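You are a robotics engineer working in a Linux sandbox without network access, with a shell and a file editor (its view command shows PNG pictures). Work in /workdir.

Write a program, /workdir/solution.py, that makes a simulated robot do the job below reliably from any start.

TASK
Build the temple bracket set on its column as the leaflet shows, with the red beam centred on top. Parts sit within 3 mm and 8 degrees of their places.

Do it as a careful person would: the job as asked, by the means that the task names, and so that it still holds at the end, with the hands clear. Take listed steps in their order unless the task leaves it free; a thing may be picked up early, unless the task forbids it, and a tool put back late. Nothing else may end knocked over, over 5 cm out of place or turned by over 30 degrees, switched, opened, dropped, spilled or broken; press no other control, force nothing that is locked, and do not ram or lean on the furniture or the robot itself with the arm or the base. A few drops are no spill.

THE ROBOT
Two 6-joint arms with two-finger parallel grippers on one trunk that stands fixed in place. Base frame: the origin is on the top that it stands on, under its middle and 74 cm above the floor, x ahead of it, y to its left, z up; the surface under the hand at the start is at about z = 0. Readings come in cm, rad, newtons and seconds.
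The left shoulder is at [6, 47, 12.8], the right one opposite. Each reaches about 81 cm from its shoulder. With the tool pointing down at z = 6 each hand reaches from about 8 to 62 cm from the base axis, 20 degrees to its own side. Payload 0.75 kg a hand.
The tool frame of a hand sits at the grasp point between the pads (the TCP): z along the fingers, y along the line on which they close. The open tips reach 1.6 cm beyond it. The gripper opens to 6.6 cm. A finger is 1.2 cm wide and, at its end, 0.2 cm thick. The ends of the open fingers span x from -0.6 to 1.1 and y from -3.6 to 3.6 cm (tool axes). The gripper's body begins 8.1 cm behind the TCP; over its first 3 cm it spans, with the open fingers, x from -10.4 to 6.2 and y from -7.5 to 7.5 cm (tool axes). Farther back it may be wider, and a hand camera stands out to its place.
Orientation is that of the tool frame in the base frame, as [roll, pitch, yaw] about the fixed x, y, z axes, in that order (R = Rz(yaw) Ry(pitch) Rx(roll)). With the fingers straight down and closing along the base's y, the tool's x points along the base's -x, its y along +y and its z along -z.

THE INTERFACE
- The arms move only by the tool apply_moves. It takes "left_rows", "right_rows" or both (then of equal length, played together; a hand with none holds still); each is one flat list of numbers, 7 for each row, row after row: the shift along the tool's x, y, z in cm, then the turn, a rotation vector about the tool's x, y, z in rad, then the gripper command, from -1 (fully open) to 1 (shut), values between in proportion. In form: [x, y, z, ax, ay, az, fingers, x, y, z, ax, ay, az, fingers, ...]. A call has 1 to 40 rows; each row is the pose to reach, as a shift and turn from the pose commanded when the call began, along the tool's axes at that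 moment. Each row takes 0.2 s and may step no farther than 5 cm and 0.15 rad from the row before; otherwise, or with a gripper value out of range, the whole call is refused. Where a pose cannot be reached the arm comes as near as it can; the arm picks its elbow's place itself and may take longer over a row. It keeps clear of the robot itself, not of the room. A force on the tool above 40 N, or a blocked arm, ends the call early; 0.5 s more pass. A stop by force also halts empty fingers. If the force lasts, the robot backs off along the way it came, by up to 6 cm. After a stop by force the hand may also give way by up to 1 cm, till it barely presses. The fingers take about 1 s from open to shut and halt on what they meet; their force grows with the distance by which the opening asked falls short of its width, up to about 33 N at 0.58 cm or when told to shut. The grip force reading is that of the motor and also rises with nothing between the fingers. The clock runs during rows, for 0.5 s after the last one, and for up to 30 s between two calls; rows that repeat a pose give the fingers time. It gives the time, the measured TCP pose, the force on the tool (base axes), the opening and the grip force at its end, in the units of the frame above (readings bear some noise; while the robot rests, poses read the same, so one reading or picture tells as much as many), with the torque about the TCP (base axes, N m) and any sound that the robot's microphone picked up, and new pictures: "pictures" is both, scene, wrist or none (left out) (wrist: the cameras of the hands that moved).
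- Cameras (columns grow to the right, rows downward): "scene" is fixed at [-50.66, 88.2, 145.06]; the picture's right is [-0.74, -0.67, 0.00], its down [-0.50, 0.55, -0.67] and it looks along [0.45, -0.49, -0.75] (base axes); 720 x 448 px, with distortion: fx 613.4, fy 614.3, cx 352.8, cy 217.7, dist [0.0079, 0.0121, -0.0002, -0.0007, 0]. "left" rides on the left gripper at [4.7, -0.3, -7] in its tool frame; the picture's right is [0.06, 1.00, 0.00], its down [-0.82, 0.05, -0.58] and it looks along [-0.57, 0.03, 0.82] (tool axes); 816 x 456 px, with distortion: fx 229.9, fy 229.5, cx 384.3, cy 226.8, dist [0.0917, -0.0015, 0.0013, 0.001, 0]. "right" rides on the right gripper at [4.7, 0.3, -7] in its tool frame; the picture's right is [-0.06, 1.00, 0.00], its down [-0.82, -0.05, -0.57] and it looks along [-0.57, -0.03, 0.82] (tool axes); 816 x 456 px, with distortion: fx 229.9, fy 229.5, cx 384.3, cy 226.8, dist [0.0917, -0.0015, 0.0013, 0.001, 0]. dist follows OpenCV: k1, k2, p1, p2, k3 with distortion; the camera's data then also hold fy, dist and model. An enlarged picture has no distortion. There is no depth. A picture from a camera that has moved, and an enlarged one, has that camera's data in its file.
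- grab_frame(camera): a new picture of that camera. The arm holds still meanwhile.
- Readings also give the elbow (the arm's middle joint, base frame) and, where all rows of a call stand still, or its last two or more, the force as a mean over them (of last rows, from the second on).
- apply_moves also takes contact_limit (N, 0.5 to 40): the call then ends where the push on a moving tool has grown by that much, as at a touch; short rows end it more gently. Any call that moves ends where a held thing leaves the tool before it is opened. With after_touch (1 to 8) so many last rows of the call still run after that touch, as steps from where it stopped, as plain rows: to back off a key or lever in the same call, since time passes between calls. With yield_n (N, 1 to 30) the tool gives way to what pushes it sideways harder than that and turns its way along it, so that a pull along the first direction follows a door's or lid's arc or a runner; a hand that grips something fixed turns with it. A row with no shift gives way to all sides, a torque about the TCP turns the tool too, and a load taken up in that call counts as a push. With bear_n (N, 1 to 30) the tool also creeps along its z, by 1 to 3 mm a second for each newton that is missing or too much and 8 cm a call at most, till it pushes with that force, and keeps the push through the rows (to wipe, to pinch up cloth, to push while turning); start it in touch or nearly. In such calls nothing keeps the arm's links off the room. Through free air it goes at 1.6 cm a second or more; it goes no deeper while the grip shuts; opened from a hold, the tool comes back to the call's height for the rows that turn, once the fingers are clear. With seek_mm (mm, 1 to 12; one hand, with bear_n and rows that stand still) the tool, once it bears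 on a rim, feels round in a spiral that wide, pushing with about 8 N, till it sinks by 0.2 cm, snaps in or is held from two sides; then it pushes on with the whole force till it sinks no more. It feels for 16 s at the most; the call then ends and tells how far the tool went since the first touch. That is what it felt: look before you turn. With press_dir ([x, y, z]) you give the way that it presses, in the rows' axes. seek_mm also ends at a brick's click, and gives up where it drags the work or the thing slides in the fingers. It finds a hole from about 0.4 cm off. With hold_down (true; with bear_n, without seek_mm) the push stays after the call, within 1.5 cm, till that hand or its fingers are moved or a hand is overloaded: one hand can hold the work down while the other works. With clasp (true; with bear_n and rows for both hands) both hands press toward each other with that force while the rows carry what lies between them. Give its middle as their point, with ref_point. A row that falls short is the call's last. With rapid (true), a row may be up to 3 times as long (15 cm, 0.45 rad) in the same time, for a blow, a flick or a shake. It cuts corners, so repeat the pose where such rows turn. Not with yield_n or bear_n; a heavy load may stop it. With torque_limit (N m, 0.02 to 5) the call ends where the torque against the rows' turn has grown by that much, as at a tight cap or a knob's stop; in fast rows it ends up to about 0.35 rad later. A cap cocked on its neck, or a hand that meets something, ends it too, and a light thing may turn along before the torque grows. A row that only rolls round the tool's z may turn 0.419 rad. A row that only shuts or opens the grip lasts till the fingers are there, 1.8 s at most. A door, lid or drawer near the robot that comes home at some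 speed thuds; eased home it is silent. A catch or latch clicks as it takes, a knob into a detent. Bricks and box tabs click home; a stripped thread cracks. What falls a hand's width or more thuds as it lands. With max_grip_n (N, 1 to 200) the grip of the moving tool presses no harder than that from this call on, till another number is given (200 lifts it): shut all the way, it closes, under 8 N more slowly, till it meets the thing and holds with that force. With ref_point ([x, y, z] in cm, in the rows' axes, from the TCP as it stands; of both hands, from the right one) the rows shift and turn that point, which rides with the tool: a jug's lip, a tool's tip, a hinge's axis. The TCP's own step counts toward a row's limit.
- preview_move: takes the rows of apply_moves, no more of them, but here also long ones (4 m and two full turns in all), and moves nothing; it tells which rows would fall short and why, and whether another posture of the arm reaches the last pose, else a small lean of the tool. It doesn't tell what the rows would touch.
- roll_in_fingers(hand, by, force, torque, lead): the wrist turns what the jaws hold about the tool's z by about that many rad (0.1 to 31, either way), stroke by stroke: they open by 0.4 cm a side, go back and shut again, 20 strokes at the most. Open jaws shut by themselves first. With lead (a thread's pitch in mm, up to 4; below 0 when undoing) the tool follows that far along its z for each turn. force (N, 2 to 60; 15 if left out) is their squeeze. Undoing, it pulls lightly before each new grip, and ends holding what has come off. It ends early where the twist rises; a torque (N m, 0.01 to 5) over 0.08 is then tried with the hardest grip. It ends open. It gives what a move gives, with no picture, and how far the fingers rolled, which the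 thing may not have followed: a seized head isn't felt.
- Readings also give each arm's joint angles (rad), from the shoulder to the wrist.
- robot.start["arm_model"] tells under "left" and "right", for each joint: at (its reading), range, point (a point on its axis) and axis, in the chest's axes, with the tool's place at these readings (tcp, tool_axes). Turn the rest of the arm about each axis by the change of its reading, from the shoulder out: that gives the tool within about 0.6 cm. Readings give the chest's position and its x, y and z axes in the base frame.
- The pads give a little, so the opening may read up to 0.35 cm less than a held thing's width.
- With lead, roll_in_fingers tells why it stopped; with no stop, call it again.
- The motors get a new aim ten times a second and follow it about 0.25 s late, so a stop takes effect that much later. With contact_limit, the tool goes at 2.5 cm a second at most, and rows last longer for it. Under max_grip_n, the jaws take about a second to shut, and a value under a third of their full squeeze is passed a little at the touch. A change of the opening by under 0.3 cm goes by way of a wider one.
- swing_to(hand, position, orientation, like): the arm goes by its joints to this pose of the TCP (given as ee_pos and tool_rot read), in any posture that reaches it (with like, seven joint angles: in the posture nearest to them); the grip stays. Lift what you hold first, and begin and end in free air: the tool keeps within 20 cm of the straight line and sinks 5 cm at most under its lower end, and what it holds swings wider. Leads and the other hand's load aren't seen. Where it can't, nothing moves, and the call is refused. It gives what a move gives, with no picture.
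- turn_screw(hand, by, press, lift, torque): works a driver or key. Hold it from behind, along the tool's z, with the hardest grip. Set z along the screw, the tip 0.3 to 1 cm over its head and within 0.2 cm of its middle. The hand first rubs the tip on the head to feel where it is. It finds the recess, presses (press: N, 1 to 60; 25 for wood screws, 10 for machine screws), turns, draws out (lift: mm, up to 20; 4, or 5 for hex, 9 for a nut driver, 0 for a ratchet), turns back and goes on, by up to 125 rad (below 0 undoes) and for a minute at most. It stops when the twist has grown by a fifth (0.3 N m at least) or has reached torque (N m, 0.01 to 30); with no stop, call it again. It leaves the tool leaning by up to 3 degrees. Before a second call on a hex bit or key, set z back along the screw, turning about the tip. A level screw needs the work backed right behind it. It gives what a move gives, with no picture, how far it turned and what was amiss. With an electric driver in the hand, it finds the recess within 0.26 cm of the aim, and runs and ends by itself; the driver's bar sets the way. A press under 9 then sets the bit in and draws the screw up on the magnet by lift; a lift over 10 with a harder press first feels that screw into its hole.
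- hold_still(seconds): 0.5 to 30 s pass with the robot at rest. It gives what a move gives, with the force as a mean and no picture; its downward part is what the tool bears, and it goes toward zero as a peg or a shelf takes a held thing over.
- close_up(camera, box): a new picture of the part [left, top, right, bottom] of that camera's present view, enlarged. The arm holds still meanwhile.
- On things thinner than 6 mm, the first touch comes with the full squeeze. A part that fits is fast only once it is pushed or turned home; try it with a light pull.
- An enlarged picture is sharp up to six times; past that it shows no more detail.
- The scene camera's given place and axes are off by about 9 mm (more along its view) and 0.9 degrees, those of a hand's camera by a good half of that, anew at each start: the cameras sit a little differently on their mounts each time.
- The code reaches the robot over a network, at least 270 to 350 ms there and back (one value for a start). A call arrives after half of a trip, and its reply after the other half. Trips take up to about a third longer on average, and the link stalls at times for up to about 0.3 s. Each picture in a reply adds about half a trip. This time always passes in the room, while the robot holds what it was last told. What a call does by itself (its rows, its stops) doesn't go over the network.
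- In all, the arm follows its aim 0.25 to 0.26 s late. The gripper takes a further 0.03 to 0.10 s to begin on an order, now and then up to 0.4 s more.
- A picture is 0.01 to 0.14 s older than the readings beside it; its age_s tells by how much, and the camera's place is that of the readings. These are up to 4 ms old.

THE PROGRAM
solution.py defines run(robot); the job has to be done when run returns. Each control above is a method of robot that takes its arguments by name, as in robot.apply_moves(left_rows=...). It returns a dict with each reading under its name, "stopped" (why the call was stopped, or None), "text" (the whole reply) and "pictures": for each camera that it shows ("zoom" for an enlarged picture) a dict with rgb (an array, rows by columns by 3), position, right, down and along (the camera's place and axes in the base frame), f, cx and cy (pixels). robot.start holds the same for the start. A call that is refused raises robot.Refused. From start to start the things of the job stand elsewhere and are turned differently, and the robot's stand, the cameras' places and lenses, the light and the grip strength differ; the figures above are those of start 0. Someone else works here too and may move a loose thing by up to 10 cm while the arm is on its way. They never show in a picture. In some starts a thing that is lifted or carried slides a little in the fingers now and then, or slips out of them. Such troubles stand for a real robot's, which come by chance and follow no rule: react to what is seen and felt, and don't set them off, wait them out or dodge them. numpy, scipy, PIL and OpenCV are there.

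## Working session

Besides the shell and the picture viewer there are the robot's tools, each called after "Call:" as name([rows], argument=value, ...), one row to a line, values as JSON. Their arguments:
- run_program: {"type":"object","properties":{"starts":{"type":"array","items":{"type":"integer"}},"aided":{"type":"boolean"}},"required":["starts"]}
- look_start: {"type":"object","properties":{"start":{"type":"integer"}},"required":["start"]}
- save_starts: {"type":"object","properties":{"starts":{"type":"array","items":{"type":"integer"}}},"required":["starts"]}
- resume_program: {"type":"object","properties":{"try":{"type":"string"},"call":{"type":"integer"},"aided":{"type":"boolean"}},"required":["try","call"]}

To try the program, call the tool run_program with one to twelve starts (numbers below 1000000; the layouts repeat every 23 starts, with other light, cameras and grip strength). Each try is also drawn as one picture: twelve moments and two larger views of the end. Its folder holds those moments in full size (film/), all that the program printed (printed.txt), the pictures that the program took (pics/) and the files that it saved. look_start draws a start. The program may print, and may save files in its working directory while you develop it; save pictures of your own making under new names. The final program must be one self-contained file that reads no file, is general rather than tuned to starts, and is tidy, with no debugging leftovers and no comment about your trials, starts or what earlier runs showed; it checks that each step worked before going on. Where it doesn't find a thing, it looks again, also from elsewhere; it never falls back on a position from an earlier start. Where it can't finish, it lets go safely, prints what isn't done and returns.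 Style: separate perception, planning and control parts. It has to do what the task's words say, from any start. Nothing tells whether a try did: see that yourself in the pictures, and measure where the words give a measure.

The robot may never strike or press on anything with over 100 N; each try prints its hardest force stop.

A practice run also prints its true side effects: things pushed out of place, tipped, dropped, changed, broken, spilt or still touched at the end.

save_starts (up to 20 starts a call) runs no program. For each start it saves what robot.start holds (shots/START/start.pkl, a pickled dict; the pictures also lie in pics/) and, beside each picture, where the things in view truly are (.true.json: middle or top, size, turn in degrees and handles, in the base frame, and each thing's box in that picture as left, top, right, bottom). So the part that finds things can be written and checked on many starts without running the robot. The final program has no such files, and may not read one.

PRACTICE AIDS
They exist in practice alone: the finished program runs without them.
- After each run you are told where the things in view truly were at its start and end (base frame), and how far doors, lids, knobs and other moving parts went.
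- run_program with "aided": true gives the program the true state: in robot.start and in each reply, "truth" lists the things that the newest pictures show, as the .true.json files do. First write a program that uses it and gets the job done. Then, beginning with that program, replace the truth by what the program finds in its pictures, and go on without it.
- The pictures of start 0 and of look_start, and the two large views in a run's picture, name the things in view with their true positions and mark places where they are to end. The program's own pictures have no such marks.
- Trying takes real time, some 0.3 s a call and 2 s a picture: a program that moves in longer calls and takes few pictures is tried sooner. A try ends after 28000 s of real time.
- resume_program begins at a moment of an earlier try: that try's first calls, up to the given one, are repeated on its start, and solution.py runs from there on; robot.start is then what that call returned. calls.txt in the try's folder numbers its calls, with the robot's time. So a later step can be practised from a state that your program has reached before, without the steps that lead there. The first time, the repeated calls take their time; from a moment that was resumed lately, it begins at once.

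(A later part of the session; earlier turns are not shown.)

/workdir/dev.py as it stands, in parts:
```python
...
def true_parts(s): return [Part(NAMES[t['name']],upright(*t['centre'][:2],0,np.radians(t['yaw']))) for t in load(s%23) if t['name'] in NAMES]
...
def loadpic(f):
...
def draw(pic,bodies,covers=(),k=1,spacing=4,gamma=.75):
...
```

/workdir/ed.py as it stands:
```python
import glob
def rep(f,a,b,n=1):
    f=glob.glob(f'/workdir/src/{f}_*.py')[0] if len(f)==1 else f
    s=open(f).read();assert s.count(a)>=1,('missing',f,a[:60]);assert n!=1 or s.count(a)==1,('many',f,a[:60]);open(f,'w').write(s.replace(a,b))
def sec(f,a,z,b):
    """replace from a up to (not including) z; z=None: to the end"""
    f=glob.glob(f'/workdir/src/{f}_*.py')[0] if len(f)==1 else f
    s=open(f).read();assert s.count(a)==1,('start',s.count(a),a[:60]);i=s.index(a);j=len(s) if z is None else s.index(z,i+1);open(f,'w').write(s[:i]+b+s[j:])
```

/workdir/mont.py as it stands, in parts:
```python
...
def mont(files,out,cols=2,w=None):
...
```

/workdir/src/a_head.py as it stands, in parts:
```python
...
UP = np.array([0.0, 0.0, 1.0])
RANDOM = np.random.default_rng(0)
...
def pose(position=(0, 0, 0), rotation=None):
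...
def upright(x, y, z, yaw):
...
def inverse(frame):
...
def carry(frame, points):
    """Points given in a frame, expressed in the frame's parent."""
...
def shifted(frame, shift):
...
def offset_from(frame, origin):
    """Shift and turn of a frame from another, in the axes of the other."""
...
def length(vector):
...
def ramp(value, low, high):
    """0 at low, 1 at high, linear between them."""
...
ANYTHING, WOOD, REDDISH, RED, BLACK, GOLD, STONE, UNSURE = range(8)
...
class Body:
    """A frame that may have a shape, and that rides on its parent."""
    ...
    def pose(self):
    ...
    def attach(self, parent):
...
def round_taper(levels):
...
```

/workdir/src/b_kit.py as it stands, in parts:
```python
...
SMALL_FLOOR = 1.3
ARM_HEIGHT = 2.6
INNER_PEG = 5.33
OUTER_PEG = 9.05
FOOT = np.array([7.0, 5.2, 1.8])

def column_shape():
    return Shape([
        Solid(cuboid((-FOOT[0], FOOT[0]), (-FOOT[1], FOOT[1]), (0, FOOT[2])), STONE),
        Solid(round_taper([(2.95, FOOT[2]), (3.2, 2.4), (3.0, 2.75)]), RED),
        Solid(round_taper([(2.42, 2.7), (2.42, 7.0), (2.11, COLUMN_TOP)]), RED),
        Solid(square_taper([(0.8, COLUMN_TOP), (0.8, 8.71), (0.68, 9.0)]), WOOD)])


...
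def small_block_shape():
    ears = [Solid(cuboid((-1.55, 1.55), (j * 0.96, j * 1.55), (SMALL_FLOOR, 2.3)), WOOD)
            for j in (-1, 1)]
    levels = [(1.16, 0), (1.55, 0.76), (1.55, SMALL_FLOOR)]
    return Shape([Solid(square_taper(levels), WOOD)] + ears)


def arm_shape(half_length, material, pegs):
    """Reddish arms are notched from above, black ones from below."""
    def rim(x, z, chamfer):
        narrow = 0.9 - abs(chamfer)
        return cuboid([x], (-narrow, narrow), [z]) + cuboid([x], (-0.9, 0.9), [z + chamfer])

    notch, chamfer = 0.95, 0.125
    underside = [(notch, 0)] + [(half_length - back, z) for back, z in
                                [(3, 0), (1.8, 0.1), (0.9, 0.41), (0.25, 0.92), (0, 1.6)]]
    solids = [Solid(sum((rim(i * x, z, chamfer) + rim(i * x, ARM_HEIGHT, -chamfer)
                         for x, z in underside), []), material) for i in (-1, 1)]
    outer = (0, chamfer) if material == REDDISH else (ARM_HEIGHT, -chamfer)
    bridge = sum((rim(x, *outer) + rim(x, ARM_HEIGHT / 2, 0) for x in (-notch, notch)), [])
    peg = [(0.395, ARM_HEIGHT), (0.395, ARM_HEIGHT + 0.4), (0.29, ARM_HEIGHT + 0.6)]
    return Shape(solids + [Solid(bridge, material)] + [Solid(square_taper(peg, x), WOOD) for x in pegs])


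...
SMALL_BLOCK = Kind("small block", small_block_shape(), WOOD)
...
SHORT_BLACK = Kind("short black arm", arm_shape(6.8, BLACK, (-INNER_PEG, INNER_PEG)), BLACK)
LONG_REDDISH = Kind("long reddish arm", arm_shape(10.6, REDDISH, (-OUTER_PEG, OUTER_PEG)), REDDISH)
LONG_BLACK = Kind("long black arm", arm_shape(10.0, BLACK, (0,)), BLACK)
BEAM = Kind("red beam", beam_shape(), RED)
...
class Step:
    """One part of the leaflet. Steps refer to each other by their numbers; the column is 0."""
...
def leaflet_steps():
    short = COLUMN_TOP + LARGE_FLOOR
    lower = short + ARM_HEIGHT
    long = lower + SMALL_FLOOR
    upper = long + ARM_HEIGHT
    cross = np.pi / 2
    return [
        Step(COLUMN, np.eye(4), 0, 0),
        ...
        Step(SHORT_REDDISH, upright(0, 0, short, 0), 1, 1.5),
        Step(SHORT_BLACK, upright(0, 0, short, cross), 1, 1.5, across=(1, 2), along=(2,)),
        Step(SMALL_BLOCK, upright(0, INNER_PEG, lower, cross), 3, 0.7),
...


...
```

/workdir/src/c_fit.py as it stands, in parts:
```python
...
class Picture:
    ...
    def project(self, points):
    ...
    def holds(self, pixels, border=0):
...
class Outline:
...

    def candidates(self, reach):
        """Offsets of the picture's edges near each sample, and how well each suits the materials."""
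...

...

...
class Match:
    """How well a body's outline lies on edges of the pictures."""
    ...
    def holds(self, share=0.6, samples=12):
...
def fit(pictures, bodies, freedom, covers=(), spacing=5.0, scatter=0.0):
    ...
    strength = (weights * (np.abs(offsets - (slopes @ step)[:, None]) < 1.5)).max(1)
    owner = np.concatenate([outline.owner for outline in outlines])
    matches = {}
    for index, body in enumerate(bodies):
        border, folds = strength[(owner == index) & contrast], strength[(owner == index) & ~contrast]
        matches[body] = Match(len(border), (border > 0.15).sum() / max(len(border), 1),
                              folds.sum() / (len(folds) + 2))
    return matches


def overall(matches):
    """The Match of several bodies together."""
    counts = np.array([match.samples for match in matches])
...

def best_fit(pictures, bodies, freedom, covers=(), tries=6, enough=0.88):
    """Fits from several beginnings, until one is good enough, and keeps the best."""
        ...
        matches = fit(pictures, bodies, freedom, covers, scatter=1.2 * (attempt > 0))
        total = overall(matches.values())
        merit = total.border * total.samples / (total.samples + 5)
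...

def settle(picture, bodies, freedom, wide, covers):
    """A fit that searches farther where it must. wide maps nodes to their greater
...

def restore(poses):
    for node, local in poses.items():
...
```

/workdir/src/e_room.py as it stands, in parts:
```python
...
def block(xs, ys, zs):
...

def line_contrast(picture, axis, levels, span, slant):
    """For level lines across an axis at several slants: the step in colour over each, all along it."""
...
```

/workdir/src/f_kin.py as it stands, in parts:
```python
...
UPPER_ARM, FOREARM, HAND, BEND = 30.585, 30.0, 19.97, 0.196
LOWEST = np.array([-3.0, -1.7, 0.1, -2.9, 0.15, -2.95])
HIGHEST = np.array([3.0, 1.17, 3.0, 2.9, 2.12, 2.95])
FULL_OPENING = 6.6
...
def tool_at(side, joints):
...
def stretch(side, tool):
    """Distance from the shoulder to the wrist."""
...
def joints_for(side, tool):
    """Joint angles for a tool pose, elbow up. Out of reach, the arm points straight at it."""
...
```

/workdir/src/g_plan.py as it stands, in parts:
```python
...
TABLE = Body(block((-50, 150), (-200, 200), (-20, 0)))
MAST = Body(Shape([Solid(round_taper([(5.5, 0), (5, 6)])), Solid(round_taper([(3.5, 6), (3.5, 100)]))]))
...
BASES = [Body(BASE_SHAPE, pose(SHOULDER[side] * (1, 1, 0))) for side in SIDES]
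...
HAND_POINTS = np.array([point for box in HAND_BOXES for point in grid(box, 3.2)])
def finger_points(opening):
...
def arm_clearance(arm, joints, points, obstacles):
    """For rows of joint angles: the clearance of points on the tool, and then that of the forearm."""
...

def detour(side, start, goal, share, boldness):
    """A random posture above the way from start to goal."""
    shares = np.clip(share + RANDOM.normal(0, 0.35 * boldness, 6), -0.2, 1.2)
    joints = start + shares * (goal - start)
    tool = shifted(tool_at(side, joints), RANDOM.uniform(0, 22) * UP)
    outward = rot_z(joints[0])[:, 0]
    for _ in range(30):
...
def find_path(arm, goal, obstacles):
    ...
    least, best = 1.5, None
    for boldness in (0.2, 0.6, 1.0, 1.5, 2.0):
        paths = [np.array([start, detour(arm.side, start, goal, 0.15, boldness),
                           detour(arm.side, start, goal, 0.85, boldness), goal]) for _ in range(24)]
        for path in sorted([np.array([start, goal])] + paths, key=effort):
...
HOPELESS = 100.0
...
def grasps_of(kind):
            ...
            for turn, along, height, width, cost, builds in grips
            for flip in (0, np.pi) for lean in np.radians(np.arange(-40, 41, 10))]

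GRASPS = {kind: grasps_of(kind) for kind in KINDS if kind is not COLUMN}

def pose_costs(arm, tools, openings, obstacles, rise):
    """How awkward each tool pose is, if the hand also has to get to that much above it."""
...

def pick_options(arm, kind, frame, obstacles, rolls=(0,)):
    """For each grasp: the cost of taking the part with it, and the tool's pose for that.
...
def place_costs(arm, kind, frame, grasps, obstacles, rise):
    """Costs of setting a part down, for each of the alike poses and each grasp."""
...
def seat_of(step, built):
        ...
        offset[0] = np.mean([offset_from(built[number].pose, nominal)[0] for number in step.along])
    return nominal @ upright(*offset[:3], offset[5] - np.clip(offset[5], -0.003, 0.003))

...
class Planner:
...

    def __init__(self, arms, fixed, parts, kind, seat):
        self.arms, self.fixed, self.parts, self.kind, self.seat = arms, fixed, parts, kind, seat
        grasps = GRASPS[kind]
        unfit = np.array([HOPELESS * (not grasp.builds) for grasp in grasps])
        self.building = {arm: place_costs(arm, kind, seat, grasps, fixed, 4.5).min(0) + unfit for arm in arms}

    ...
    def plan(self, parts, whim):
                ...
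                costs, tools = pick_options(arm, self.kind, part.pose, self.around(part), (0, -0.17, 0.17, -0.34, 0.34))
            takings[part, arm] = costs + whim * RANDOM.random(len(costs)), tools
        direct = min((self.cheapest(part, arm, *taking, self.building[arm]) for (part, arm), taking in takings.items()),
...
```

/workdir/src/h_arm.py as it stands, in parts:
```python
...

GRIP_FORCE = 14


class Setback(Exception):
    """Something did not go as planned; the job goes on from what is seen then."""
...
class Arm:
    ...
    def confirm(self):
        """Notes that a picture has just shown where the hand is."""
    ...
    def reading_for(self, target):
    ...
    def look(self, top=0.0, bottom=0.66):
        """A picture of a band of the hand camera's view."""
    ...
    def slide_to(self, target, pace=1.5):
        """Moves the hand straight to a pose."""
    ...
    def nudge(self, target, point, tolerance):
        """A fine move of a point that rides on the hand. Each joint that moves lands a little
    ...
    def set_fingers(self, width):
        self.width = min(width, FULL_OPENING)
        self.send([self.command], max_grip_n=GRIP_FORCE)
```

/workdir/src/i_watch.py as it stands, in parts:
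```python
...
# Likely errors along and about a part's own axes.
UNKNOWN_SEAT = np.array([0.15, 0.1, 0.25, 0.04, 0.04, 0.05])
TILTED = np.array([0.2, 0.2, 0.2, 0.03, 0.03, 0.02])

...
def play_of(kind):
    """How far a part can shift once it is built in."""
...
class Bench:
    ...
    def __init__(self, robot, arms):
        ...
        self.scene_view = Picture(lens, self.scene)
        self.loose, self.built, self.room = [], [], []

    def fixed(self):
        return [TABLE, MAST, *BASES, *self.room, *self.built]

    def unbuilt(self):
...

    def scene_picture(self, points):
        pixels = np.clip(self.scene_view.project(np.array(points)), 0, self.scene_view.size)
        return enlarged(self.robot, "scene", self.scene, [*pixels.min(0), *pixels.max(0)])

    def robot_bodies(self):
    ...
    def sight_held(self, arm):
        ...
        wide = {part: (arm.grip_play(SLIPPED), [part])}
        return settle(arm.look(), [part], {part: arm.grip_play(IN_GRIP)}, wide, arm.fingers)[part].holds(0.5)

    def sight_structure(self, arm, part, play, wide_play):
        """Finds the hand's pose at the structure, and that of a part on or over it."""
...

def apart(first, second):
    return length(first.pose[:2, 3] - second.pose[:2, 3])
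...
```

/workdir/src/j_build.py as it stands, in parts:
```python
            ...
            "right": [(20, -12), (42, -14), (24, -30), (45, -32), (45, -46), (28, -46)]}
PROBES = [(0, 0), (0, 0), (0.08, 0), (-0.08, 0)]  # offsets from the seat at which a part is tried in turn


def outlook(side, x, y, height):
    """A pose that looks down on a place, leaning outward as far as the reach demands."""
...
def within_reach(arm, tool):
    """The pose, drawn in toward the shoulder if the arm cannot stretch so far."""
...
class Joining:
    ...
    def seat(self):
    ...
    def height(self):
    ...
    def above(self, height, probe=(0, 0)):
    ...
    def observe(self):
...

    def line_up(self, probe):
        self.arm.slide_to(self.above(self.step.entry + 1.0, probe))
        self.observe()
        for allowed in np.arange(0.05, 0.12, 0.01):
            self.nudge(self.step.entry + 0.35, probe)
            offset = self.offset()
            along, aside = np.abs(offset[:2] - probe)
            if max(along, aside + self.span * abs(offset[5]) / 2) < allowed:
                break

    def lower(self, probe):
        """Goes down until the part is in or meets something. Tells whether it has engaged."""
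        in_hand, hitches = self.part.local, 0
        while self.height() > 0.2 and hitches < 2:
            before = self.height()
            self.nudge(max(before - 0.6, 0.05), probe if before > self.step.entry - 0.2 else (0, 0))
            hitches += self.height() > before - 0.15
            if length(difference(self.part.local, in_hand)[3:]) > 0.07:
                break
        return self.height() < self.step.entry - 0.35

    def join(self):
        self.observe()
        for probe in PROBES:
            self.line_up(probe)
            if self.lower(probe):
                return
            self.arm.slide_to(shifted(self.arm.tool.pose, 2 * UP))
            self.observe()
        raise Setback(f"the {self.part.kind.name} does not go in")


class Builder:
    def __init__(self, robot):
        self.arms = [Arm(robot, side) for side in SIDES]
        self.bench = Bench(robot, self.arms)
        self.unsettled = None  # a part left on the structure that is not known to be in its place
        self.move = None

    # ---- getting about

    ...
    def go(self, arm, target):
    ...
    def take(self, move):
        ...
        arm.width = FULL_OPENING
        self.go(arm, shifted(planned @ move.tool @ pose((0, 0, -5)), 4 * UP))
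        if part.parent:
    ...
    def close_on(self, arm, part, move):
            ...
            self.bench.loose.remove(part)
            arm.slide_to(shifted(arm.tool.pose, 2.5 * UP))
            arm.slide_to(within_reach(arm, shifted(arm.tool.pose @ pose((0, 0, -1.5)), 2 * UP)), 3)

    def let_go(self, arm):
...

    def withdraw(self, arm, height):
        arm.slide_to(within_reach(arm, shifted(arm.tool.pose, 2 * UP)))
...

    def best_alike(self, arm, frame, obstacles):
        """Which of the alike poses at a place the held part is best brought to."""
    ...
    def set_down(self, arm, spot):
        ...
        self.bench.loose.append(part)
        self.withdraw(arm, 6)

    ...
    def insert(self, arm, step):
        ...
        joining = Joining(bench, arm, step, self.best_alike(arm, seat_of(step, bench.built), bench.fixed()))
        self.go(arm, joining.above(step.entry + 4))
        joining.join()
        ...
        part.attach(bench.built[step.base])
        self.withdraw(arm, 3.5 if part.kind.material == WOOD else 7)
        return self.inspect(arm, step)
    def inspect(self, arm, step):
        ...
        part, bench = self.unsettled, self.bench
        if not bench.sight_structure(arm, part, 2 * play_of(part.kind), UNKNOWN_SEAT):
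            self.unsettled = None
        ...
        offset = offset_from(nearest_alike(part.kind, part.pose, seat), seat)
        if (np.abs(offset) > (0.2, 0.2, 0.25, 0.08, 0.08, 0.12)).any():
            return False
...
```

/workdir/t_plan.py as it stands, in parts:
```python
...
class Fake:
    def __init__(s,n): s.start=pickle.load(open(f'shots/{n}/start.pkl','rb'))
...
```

```bash
cd /workdir && cat > t1.py <<'E'
from dev import *
from walls import truecam
import inspect
ims=[]
for s in (0,2,5,8,9,13,17,20):
    f=glob.glob(f'shots/{s}/pics/*scene.png')[0];p=loadpic(f)
    c=p.project(np.array([[35,25,3.]]))[0].astype(int);im=draw(p,[])[c[1]-75:c[1]+65,c[0]-120:c[0]+100];im=cv2.resize(im,None,fx=2,fy=2,interpolation=cv2.INTER_CUBIC)
    cv2.putText(im,'%d %.0f'%(s,max(carry(t.pose,t.shape.corners)[:,1].max() for t in true_parts(s))),(4,22),0,.8,(0,255,255),2);ims.append(im)
mont(ims,'v/a.png',4,None)
E
sed -n 1,14p walls.py | cut -c1-160; sed -i '/from walls/d' t1.py; python3 t1.py
```

```text
import json,pickle,sys
exec(open('src/a_head.py').read())
from scipy.optimize import least_squares
from mont import mont
def cam(p): return pose(p['position'],Rotation.from_matrix(np.array([p['right'],p['down'],p['along']]).T).as_matrix())
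def proj(p,C,X):
    K=np.array([[p['f'],0,p['cx']],[0,p.get('fy',p['f']),p['cy']],[0,0,1.]])
    return cv2.projectPoints(carry(inverse(C),X),np.zeros(3),np.zeros(3),K,np.array(p.get('dist',np.zeros(5)),float))[0][:,0]
def truecam(s):
    p=json.load(open(f'shots/{s}/pics/000_scene.json'));T=json.load(open(f'shots/{s}/pics/000_scene.true.json'))['things']
    T=[t for t in T if 'box' in t and min(t['box'])>1 and t['box'][2]<718 and t['box'][3]<446 and t['name']!='leaflet']
    Xs=[carry(upright(*t['centre'],np.radians(t['yaw'])),np.array(list(itertools.product((-.5,.5),repeat=3)))*t['size']) for t in T]
    C=cam(p)
    def res(x):
```

View /workdir/v/a.png

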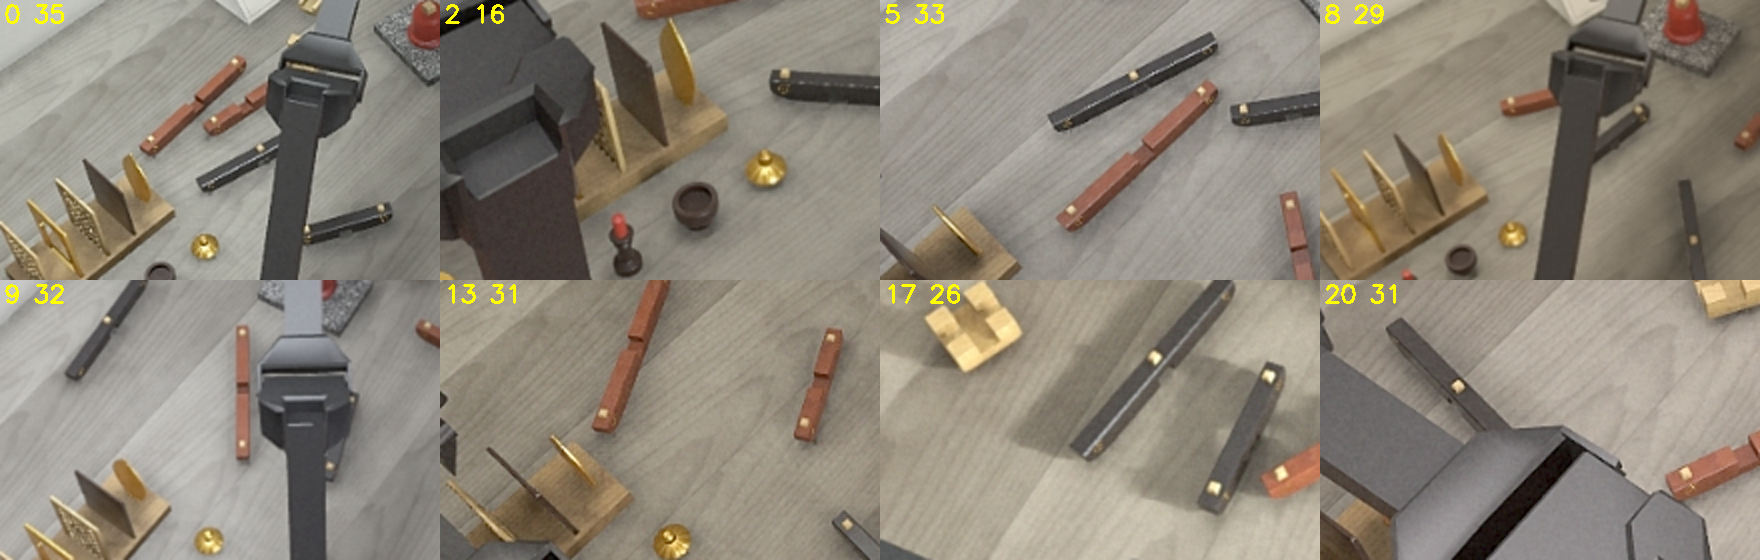

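```bash
cd /workdir && cp -r src bak/2 && python3 - <<'E'
from ed import *
rep('b','INNER_PEG = 5.33','INNER_PEG = 5.34');rep('b','OUTER_PEG = 9.05','OUTER_PEG = 9.04')
rep('b','[7.0, 5.2, 1.8]','[7.02, 5.22, 1.75]')
rep('b','(2.95, FOOT[2]), (3.2, 2.4), (3.0, 2.75)','(2.8, FOOT[2]), (3.2, 2.64), (2.95, 2.82)')
rep('b','(2.42, 7.0), (2.11,','(2.42, 6.92), (2.12,');rep('b','(0.8, 8.71), (0.68, 9.0)','(0.8, 8.65), (0.7, 9.0)')
rep('b','(1.16, 0)','(1.18, 0)');rep('b','0.95, 0.125','0.95, 0.15')
rep('b','(1.8, 0.1), (0.9, 0.41), (0.25, 0.92), (0, 1.6)','(1.85, 0.07), (0.9, 0.36), (0.3, 0.8), (0, 1.4)')
rep('b','(0.395, ARM_HEIGHT), (0.395, ARM_HEIGHT + 0.4), (0.29,','(0.4, ARM_HEIGHT), (0.4, ARM_HEIGHT + 0.38), (0.28,')
sec('b','        Step(SHORT_BLACK,','STEPS = ','''        Step(SHORT_BLACK, upright(0, 0, short, cross), 1, 1.4, across=(1,), along=(2,)),
        Step(SMALL_BLOCK, upright(0, INNER_PEG, lower, cross), 3, 0.6),
        Step(SMALL_BLOCK, upright(0, -INNER_PEG, lower, cross), 3, 0.6),
        Step(SMALL_BLOCK, upright(INNER_PEG, 0, lower, 0), 2, 0.6),
        Step(SMALL_BLOCK, upright(-INNER_PEG, 0, lower, 0), 2, 0.6),
        Step(LONG_REDDISH, upright(0, 0, long, 0), 1, 1.0, across=(6, 7), along=(4, 5)),
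        Step(LONG_BLACK, upright(0, 0, long, cross), 1, 1.3, across=(4, 5), along=(8,)),
        Step(SMALL_BLOCK, upright(0, 0, upper, 0), 9, 0.6),
        Step(SMALL_BLOCK, upright(OUTER_PEG, 0, upper, 0), 8, 0.6),
        Step(SMALL_BLOCK, upright(-OUTER_PEG, 0, upper, 0), 8, 0.6),
        Step(BEAM, upright(0, 0, upper + SMALL_FLOOR, 0), 8, 1.0, across=(10, 11, 12), along=(0, 10))]


''')
rep('g','''    return nominal @ upright(*offset[:3]''','''    if step.kind.material == BLACK:  # its notch must meet that of the reddish arm
        offset[1] = offset_from(built[step.along[0]].pose, nominal)[1]
    return nominal @ upright(*offset[:3]''')
# balanced match
sec('c','    owner = np.concatenate([outline.owner','def overall','''    owner = np.concatenate([outline.owner for outline in outlines])
    rarity = np.concatenate([outline.rarity() for outline in outlines])
    matches = {}
    for index, body in enumerate(bodies):
        border, folds = (owner == index) & contrast, strength[(owner == index) & ~contrast]
        matches[body] = Match(border.sum(), rarity[border] @ (strength[border] > 0.15) / (rarity[border].sum() + 1e-9),
                              folds.sum() / (len(folds) + 2))
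    return matches


''')
rep('c','''    def candidates(self''','''    def rarity(self):
        """Weights by which the few samples on a long part's ends count as much as the many along it."""
        peers = (self.owner[:, None] == self.owner) & self.contrast
        return 1 / (((self.across @ self.across.T) ** 4 * peers).sum(1) + 12)

    def candidates(self''')
sec('c','def settle(','def restore','''def settle(pictures, bodies, freedom, wide, covers):
    """A fit that searches farther where it must. wide maps nodes to their greater
    likely errors and to the bodies that show whether the node has been found."""
    matches = best_fit(pictures, bodies, freedom, covers, 3, 0.8)
    for node, (sigma, witnesses) in wide.items():
        share = overall([matches[body] for body in witnesses]).border
        if share < 0.8:
            before, expected = {node: node.local for node in freedom}, node.expected
            best_fit(pictures, bodies, {node: sigma}, covers, 10, witnesses=witnesses)
            node.expected = None if expected is None else node.local
            farther = best_fit(pictures, bodies, freedom, covers, 1)
            if overall([farther[body] for body in witnesses]).border > share + 0.04:
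                matches = farther
            else:
                restore(before)
                node.expected = expected
    return matches


''')
rep('c','tries=6, enough=0.88):','tries=6, enough=0.88, witnesses=None):')
rep('c','total = overall(matches.values())','total = overall([matches[body] for body in witnesses or bodies])')
# paths
sec('g','def detour(','    outward =','''def detour(side, start, goal, share, boldness):
    """A random posture above the way from start to goal."""
    shares = np.clip(share + RANDOM.normal(0, 0.5 * boldness * RANDOM.random(), 6), -0.2, 1.2)
    joints = start + shares * (goal - start)
    tool = shifted(tool_at(side, joints), [*RANDOM.normal(0, 4 * boldness, 2), RANDOM.uniform(0, 22)])
''')
rep('g','for boldness in (0.2, 0.6, 1.0, 1.5, 2.0):','for boldness in np.linspace(0.2, 2.4, 12):')
rep('g','detour(arm.side, start, goal, 0.15, boldness)','detour(arm.side, start, goal, 0.1, boldness)');rep('g','goal, 0.85, boldness','goal, 0.9, boldness')
sec('g','def pose_costs','def pick_options','''def way_out(tool, rise):
    """The poses through which a hand leaves a part on the table or in its seat: up, then back."""
    raised = shifted(tool, rise * UP)
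    return raised, shifted(raised @ pose((0, 0, -5)), UP)


def pose_costs(arm, tools, openings, obstacles, rise):
    """How awkward each tool pose is, with the way out of it."""
    costs = np.full(len(tools), HOPELESS)
    readings = [arm.reading_for(tool) for tool in tools]
    spans = np.array([stretch(arm.side, shifted(reading, rise * UP)) for reading in readings])
    for opening in set(openings):
        chosen = np.flatnonzero((spans < 59.6) & (np.array(openings) == opening))
        if not chosen.size:
            continue
        joints = np.array([joints_for(arm.side, reading) for index in chosen
                           for reading in (readings[index], *way_out(readings[index], rise))])
        room = np.minimum(joints - LOWEST, HIGHEST - joints).reshape(len(chosen), -1).min(1)
        points = np.r_[finger_points(opening), HAND_POINTS]
        doubt = np.minimum(0.1 + 0.075 * np.r_[length(points - (0, 0, 1.6)), HAND], 1)
        gap = (arm_clearance(arm, joints, points, obstacles) / doubt).reshape(len(chosen), -1).min(1)
        costs[chosen] = (4 * ramp(spans[chosen], 56, 59.6) ** 2 + 5 * ramp(room, 0.15, 0) ** 2
                         + 12 * ramp(gap, 3, 0) ** 3 + HOPELESS * ((room < 0) | (gap < 0)))
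    return costs


''')
rep('g','np.arange(-40, 41, 10)','np.arange(-50, 51, 10)')
rep('g','''    def __init__(self, arms, fixed, parts, kind, seat):
        self.arms, self.fixed, self.parts, self.kind, self.seat = arms, fixed, parts, kind, seat
        grasps = GRASPS[kind]''','''    def __init__(self, arms, fixed, parts, step, seat):
        self.arms, self.fixed, self.parts, self.kind = arms, fixed, parts, step.kind
        self.centre = (seat @ inverse(step.place))[:2, 3]
        grasps = GRASPS[self.kind]''')
rep('g','''        self.building = {arm: place_costs(arm, kind, seat, grasps, fixed, 4.5).min(0) + unfit for arm in arms}''',
'''        self.building = {arm: place_costs(arm, self.kind, seat, grasps, fixed, step.entry + 2).min(0) + unfit
                         for arm in arms}''')
rep('g','''            takings[part, arm] = costs + whim''','''            costs += 10 * ramp(length(part.pose[:2, 3] - self.centre), 10, 22) * (len(parts) > 1)  # first those in the way
            takings[part, arm] = costs + whim''')
rep('h','GRIP_FORCE = 14\n\n\n','\n');rep('h',', max_grip_n=GRIP_FORCE','')
# bench
rep('i','''        return [TABLE, MAST, *BASES, *self.room, *self.built]
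''','''        """What must not be touched. Left of the kit, the bench is taken to be full of other things."""
        self.left_end = max([self.left_end] + [carry(part.pose, part.shape.corners)[:, 1].max() for part in self.loose])
        return [TABLE, MAST, *BASES, Body(CLUTTER, pose((0, self.left_end, 0))), *self.room, *self.built]
''')
rep('i','''        self.loose, self.built, self.room = [], [], []
''','''        self.loose, self.built, self.room = [], [], []
        self.left_end = 10.0
        self.side_camera = None  # the scene camera, swinging about the column
''')
rep('e','def line_contrast','CLUTTER = block((22, 70), (3, 80), (0, 13))\n\n\ndef line_contrast')
rep('i','''    def scene_picture(self, points):''','''    def scene_picture(self, points, camera=None):''')
rep('i','"scene", self.scene, [','"scene", camera or self.scene, [')
rep('i','settle(arm.look(), [part]','settle([arm.look()], [part]')
sec('i','    def sight_structure','def apart(','''    def side_picture(self, bodies):
        """A picture of the structure from the scene camera, whose pose is fitted to the bodies."""
        column = self.built[0].pose
        if not self.side_camera:
            self.side_camera = Body(None, self.scene.local)
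            self.side_camera.attach(Body(None, column))
        picture = self.scene_picture(carry(column, round_taper([(9, 0), (13, 21)])), self.side_camera)
        pivot = self.side_camera.parent
        settle([picture], bodies, {pivot: SIDE_VIEW / 6}, {pivot: (SIDE_VIEW, self.built)}, self.robot_bodies())
        return picture

    def sight_structure(self, arm, part, play, wide_play, from_side=False):
        """Finds the hand's pose at the structure, and that of a part on or over it."""
        bodies, pictures, covers = [*self.built, part], [arm.look()], arm.fingers
        freedom = {arm.tool: arm.doubt, **{old: play_of(old.kind) for old in self.built[1:]}, part: play}
        wide = {arm.tool: (np.maximum(arm.doubt, TILTED), self.built), part: (wide_play, [part])}
        if from_side:
            pictures.append(self.side_picture(bodies))
            freedom[self.side_camera.parent] = SIDE_VIEW / 6
            covers = self.robot_bodies()
        before = {node: node.local for node in freedom if node is not part}
        matches = settle(pictures, bodies, freedom, wide, covers)
        if not overall([matches[old] for old in self.built]).holds(0.55):
            restore(before)
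            return False
        arm.confirm()
        return matches[part].holds(0.5)


''')
rep('i','TILTED = ','SIDE_VIEW = np.array([0.6, 0.6, 0.3, 0.012, 0.012, 0.05])\nTILTED = ')
# joining
sec('j','PROBES = ','def outlook','''
# Offsets from the seat at which a part is tried in turn.
PROBES = [(0, 0), (0, 0), (0.07, 0), (-0.07, 0), (0, 0.07), (0, -0.07), (0.15, 0), (-0.15, 0)]


''')
sec('j','    def line_up(','class Builder','''    def line_up(self, probe):
        self.arm.slide_to(self.above(self.step.entry + 1.0, probe))
        self.observe()
        least = 0.04 if self.part.kind.material == BLACK else 0.06
        for allowed in least + np.arange(8) * 0.008:
            self.nudge(self.step.entry + 0.3, probe)
            offset = self.offset()
            along, aside = np.abs(offset[:2] - probe)
            if max(along, aside + self.span * abs(offset[5]) / 3) < allowed:
                break

    def enter(self, probe):
        """Goes a little way into the seat. Tells whether the part went in."""
        for depth in (0.3, 0.45):
            self.nudge(self.step.entry - depth, probe)
            if self.height() < self.step.entry - 0.28:
                return True
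        return False

    def lower(self):
        """Goes down to the seat. A part that could slide along its channel is centred there."""
        hitches = 0
        while self.height() > 0.25 and hitches < 2:
            before = self.height()
            self.nudge(max(before - 0.7, 0.12))
            hitches += self.height() > before - 0.15
        for allowed in np.arange(0.025, 0.06, 0.005) if self.part.kind.material in (REDDISH, RED) else []:
            if abs(self.offset()[0]) > allowed:
                self.nudge(0.12)
        return self.height() < 0.45

    def join(self):
        self.observe()
        for probe in PROBES:
            self.line_up(probe)
            if self.enter(probe) and self.lower():
                return
            self.arm.slide_to(shifted(self.arm.tool.pose, 1.8 * UP))
            self.observe()
        raise Setback(f"the {self.part.kind.name} does not go in")


''')
rep('j','self.go(arm, shifted(planned @ move.tool @ pose((0, 0, -5)), 4 * UP))','self.go(arm, way_out(planned @ move.tool, 2.6)[1])')
rep('j','''            arm.slide_to(shifted(arm.tool.pose, 2.5 * UP))
            arm.slide_to(within_reach(arm, shifted(arm.tool.pose @ pose((0, 0, -1.5)), 2 * UP)), 3)
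''','''        self.withdraw(arm, 2.6)
''')
sec('j','    def withdraw','    def best_alike','''    def withdraw(self, arm, rise):
        raised, back = way_out(arm.tool.pose, rise)
        arm.slide_to(within_reach(arm, raised))
        if not arm.held:
            arm.width = FULL_OPENING
        arm.slide_to(within_reach(arm, back), 3)

''')
rep('j','self.withdraw(arm, 6)','self.withdraw(arm, 2.6)');rep('j','self.withdraw(arm, 3.5 if part.kind.material == WOOD else 7)','self.withdraw(arm, 2)')
rep('j','2 * play_of(part.kind), UNKNOWN_SEAT)','2 * play_of(part.kind), UNKNOWN_SEAT, from_side=True)')
rep('j','''        if (np.abs(offset) > (0.2, 0.2,''','''        along = 0.11 if part.kind.material in (REDDISH, RED) else 0.2
        if (np.abs(offset) > (along, 0.2,''')
rep('i','UNKNOWN_SEAT = np.array([0.15, 0.1, 0.25, 0.04, 0.04, 0.05])','UNKNOWN_SEAT = np.array([0.25, 0.12, 0.45, 0.04, 0.06, 0.05])')
rep('j','joining.above(step.entry + 4)','joining.above(step.entry + 3.5)')
E
cat t_plan.py
```

```text
from dev import *
R=pickle.load(open('rooms.pkl','rb'))
class Fake:
    def __init__(s,n): s.start=pickle.load(open(f'shots/{n}/start.pkl','rb'))
def desc(m):
    g=m.grasp.tool;lean=np.degrees(np.arcsin(g[2,0]));roll=np.degrees(length(difference(m.tool,g)[3:]))
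    return '%s%s%.0f'%(m.arm.side[0].upper(),'>' if m.spot is not None else ':',m.cost)+('/%.0f'%lean if abs(lean)>1 else '')+('r%.0f'%roll if roll>1 else '')+('e' if m.part.kind is SMALL_BLOCK and abs(g[0,1])>.5 else '')
for s in map(int,sys.argv[1:]):
    arms=[Arm(Fake(s),side) for side in SIDES];P=true_parts(s);built=[P[0]];loose=P[1:];assert P[0].kind is COLUMN
    w,b,l=R[s];w=w.copy();w[1,3]=min(w[1,3],-59)
    half=22;stand=Body(Shape([Solid([(back,y,z) for back,z in[(0,0),(16,26.5),(19.5,0)] for y in(-half,half)])]),l)
    fixed=[TABLE,MAST,*BASES,Body(block((0,30),(-150,150),(-1,150)),w),stand,Body(block((0,30),(-150,150),(-1,150)),pose((l[0,3]+19.5,0,0)))]
    o=[];t=time.process_time()
    for step in STEPS[1:]:
        seat=seat_of(step,built)
        for k in range(3):
            m=Planner(arms,fixed+built,loose,step.kind,seat).plan([p for p in loose if p.kind is step.kind],0)
            o.append(desc(m))
            if m.spot is None: break
            m.part.local=m.spot
        loose.remove(m.part);m.part.local=seat;built.append(m.part);o.append('|')
    print(s,'%.0fs'%(time.process_time()-t),' '.join(o),flush=True)
```

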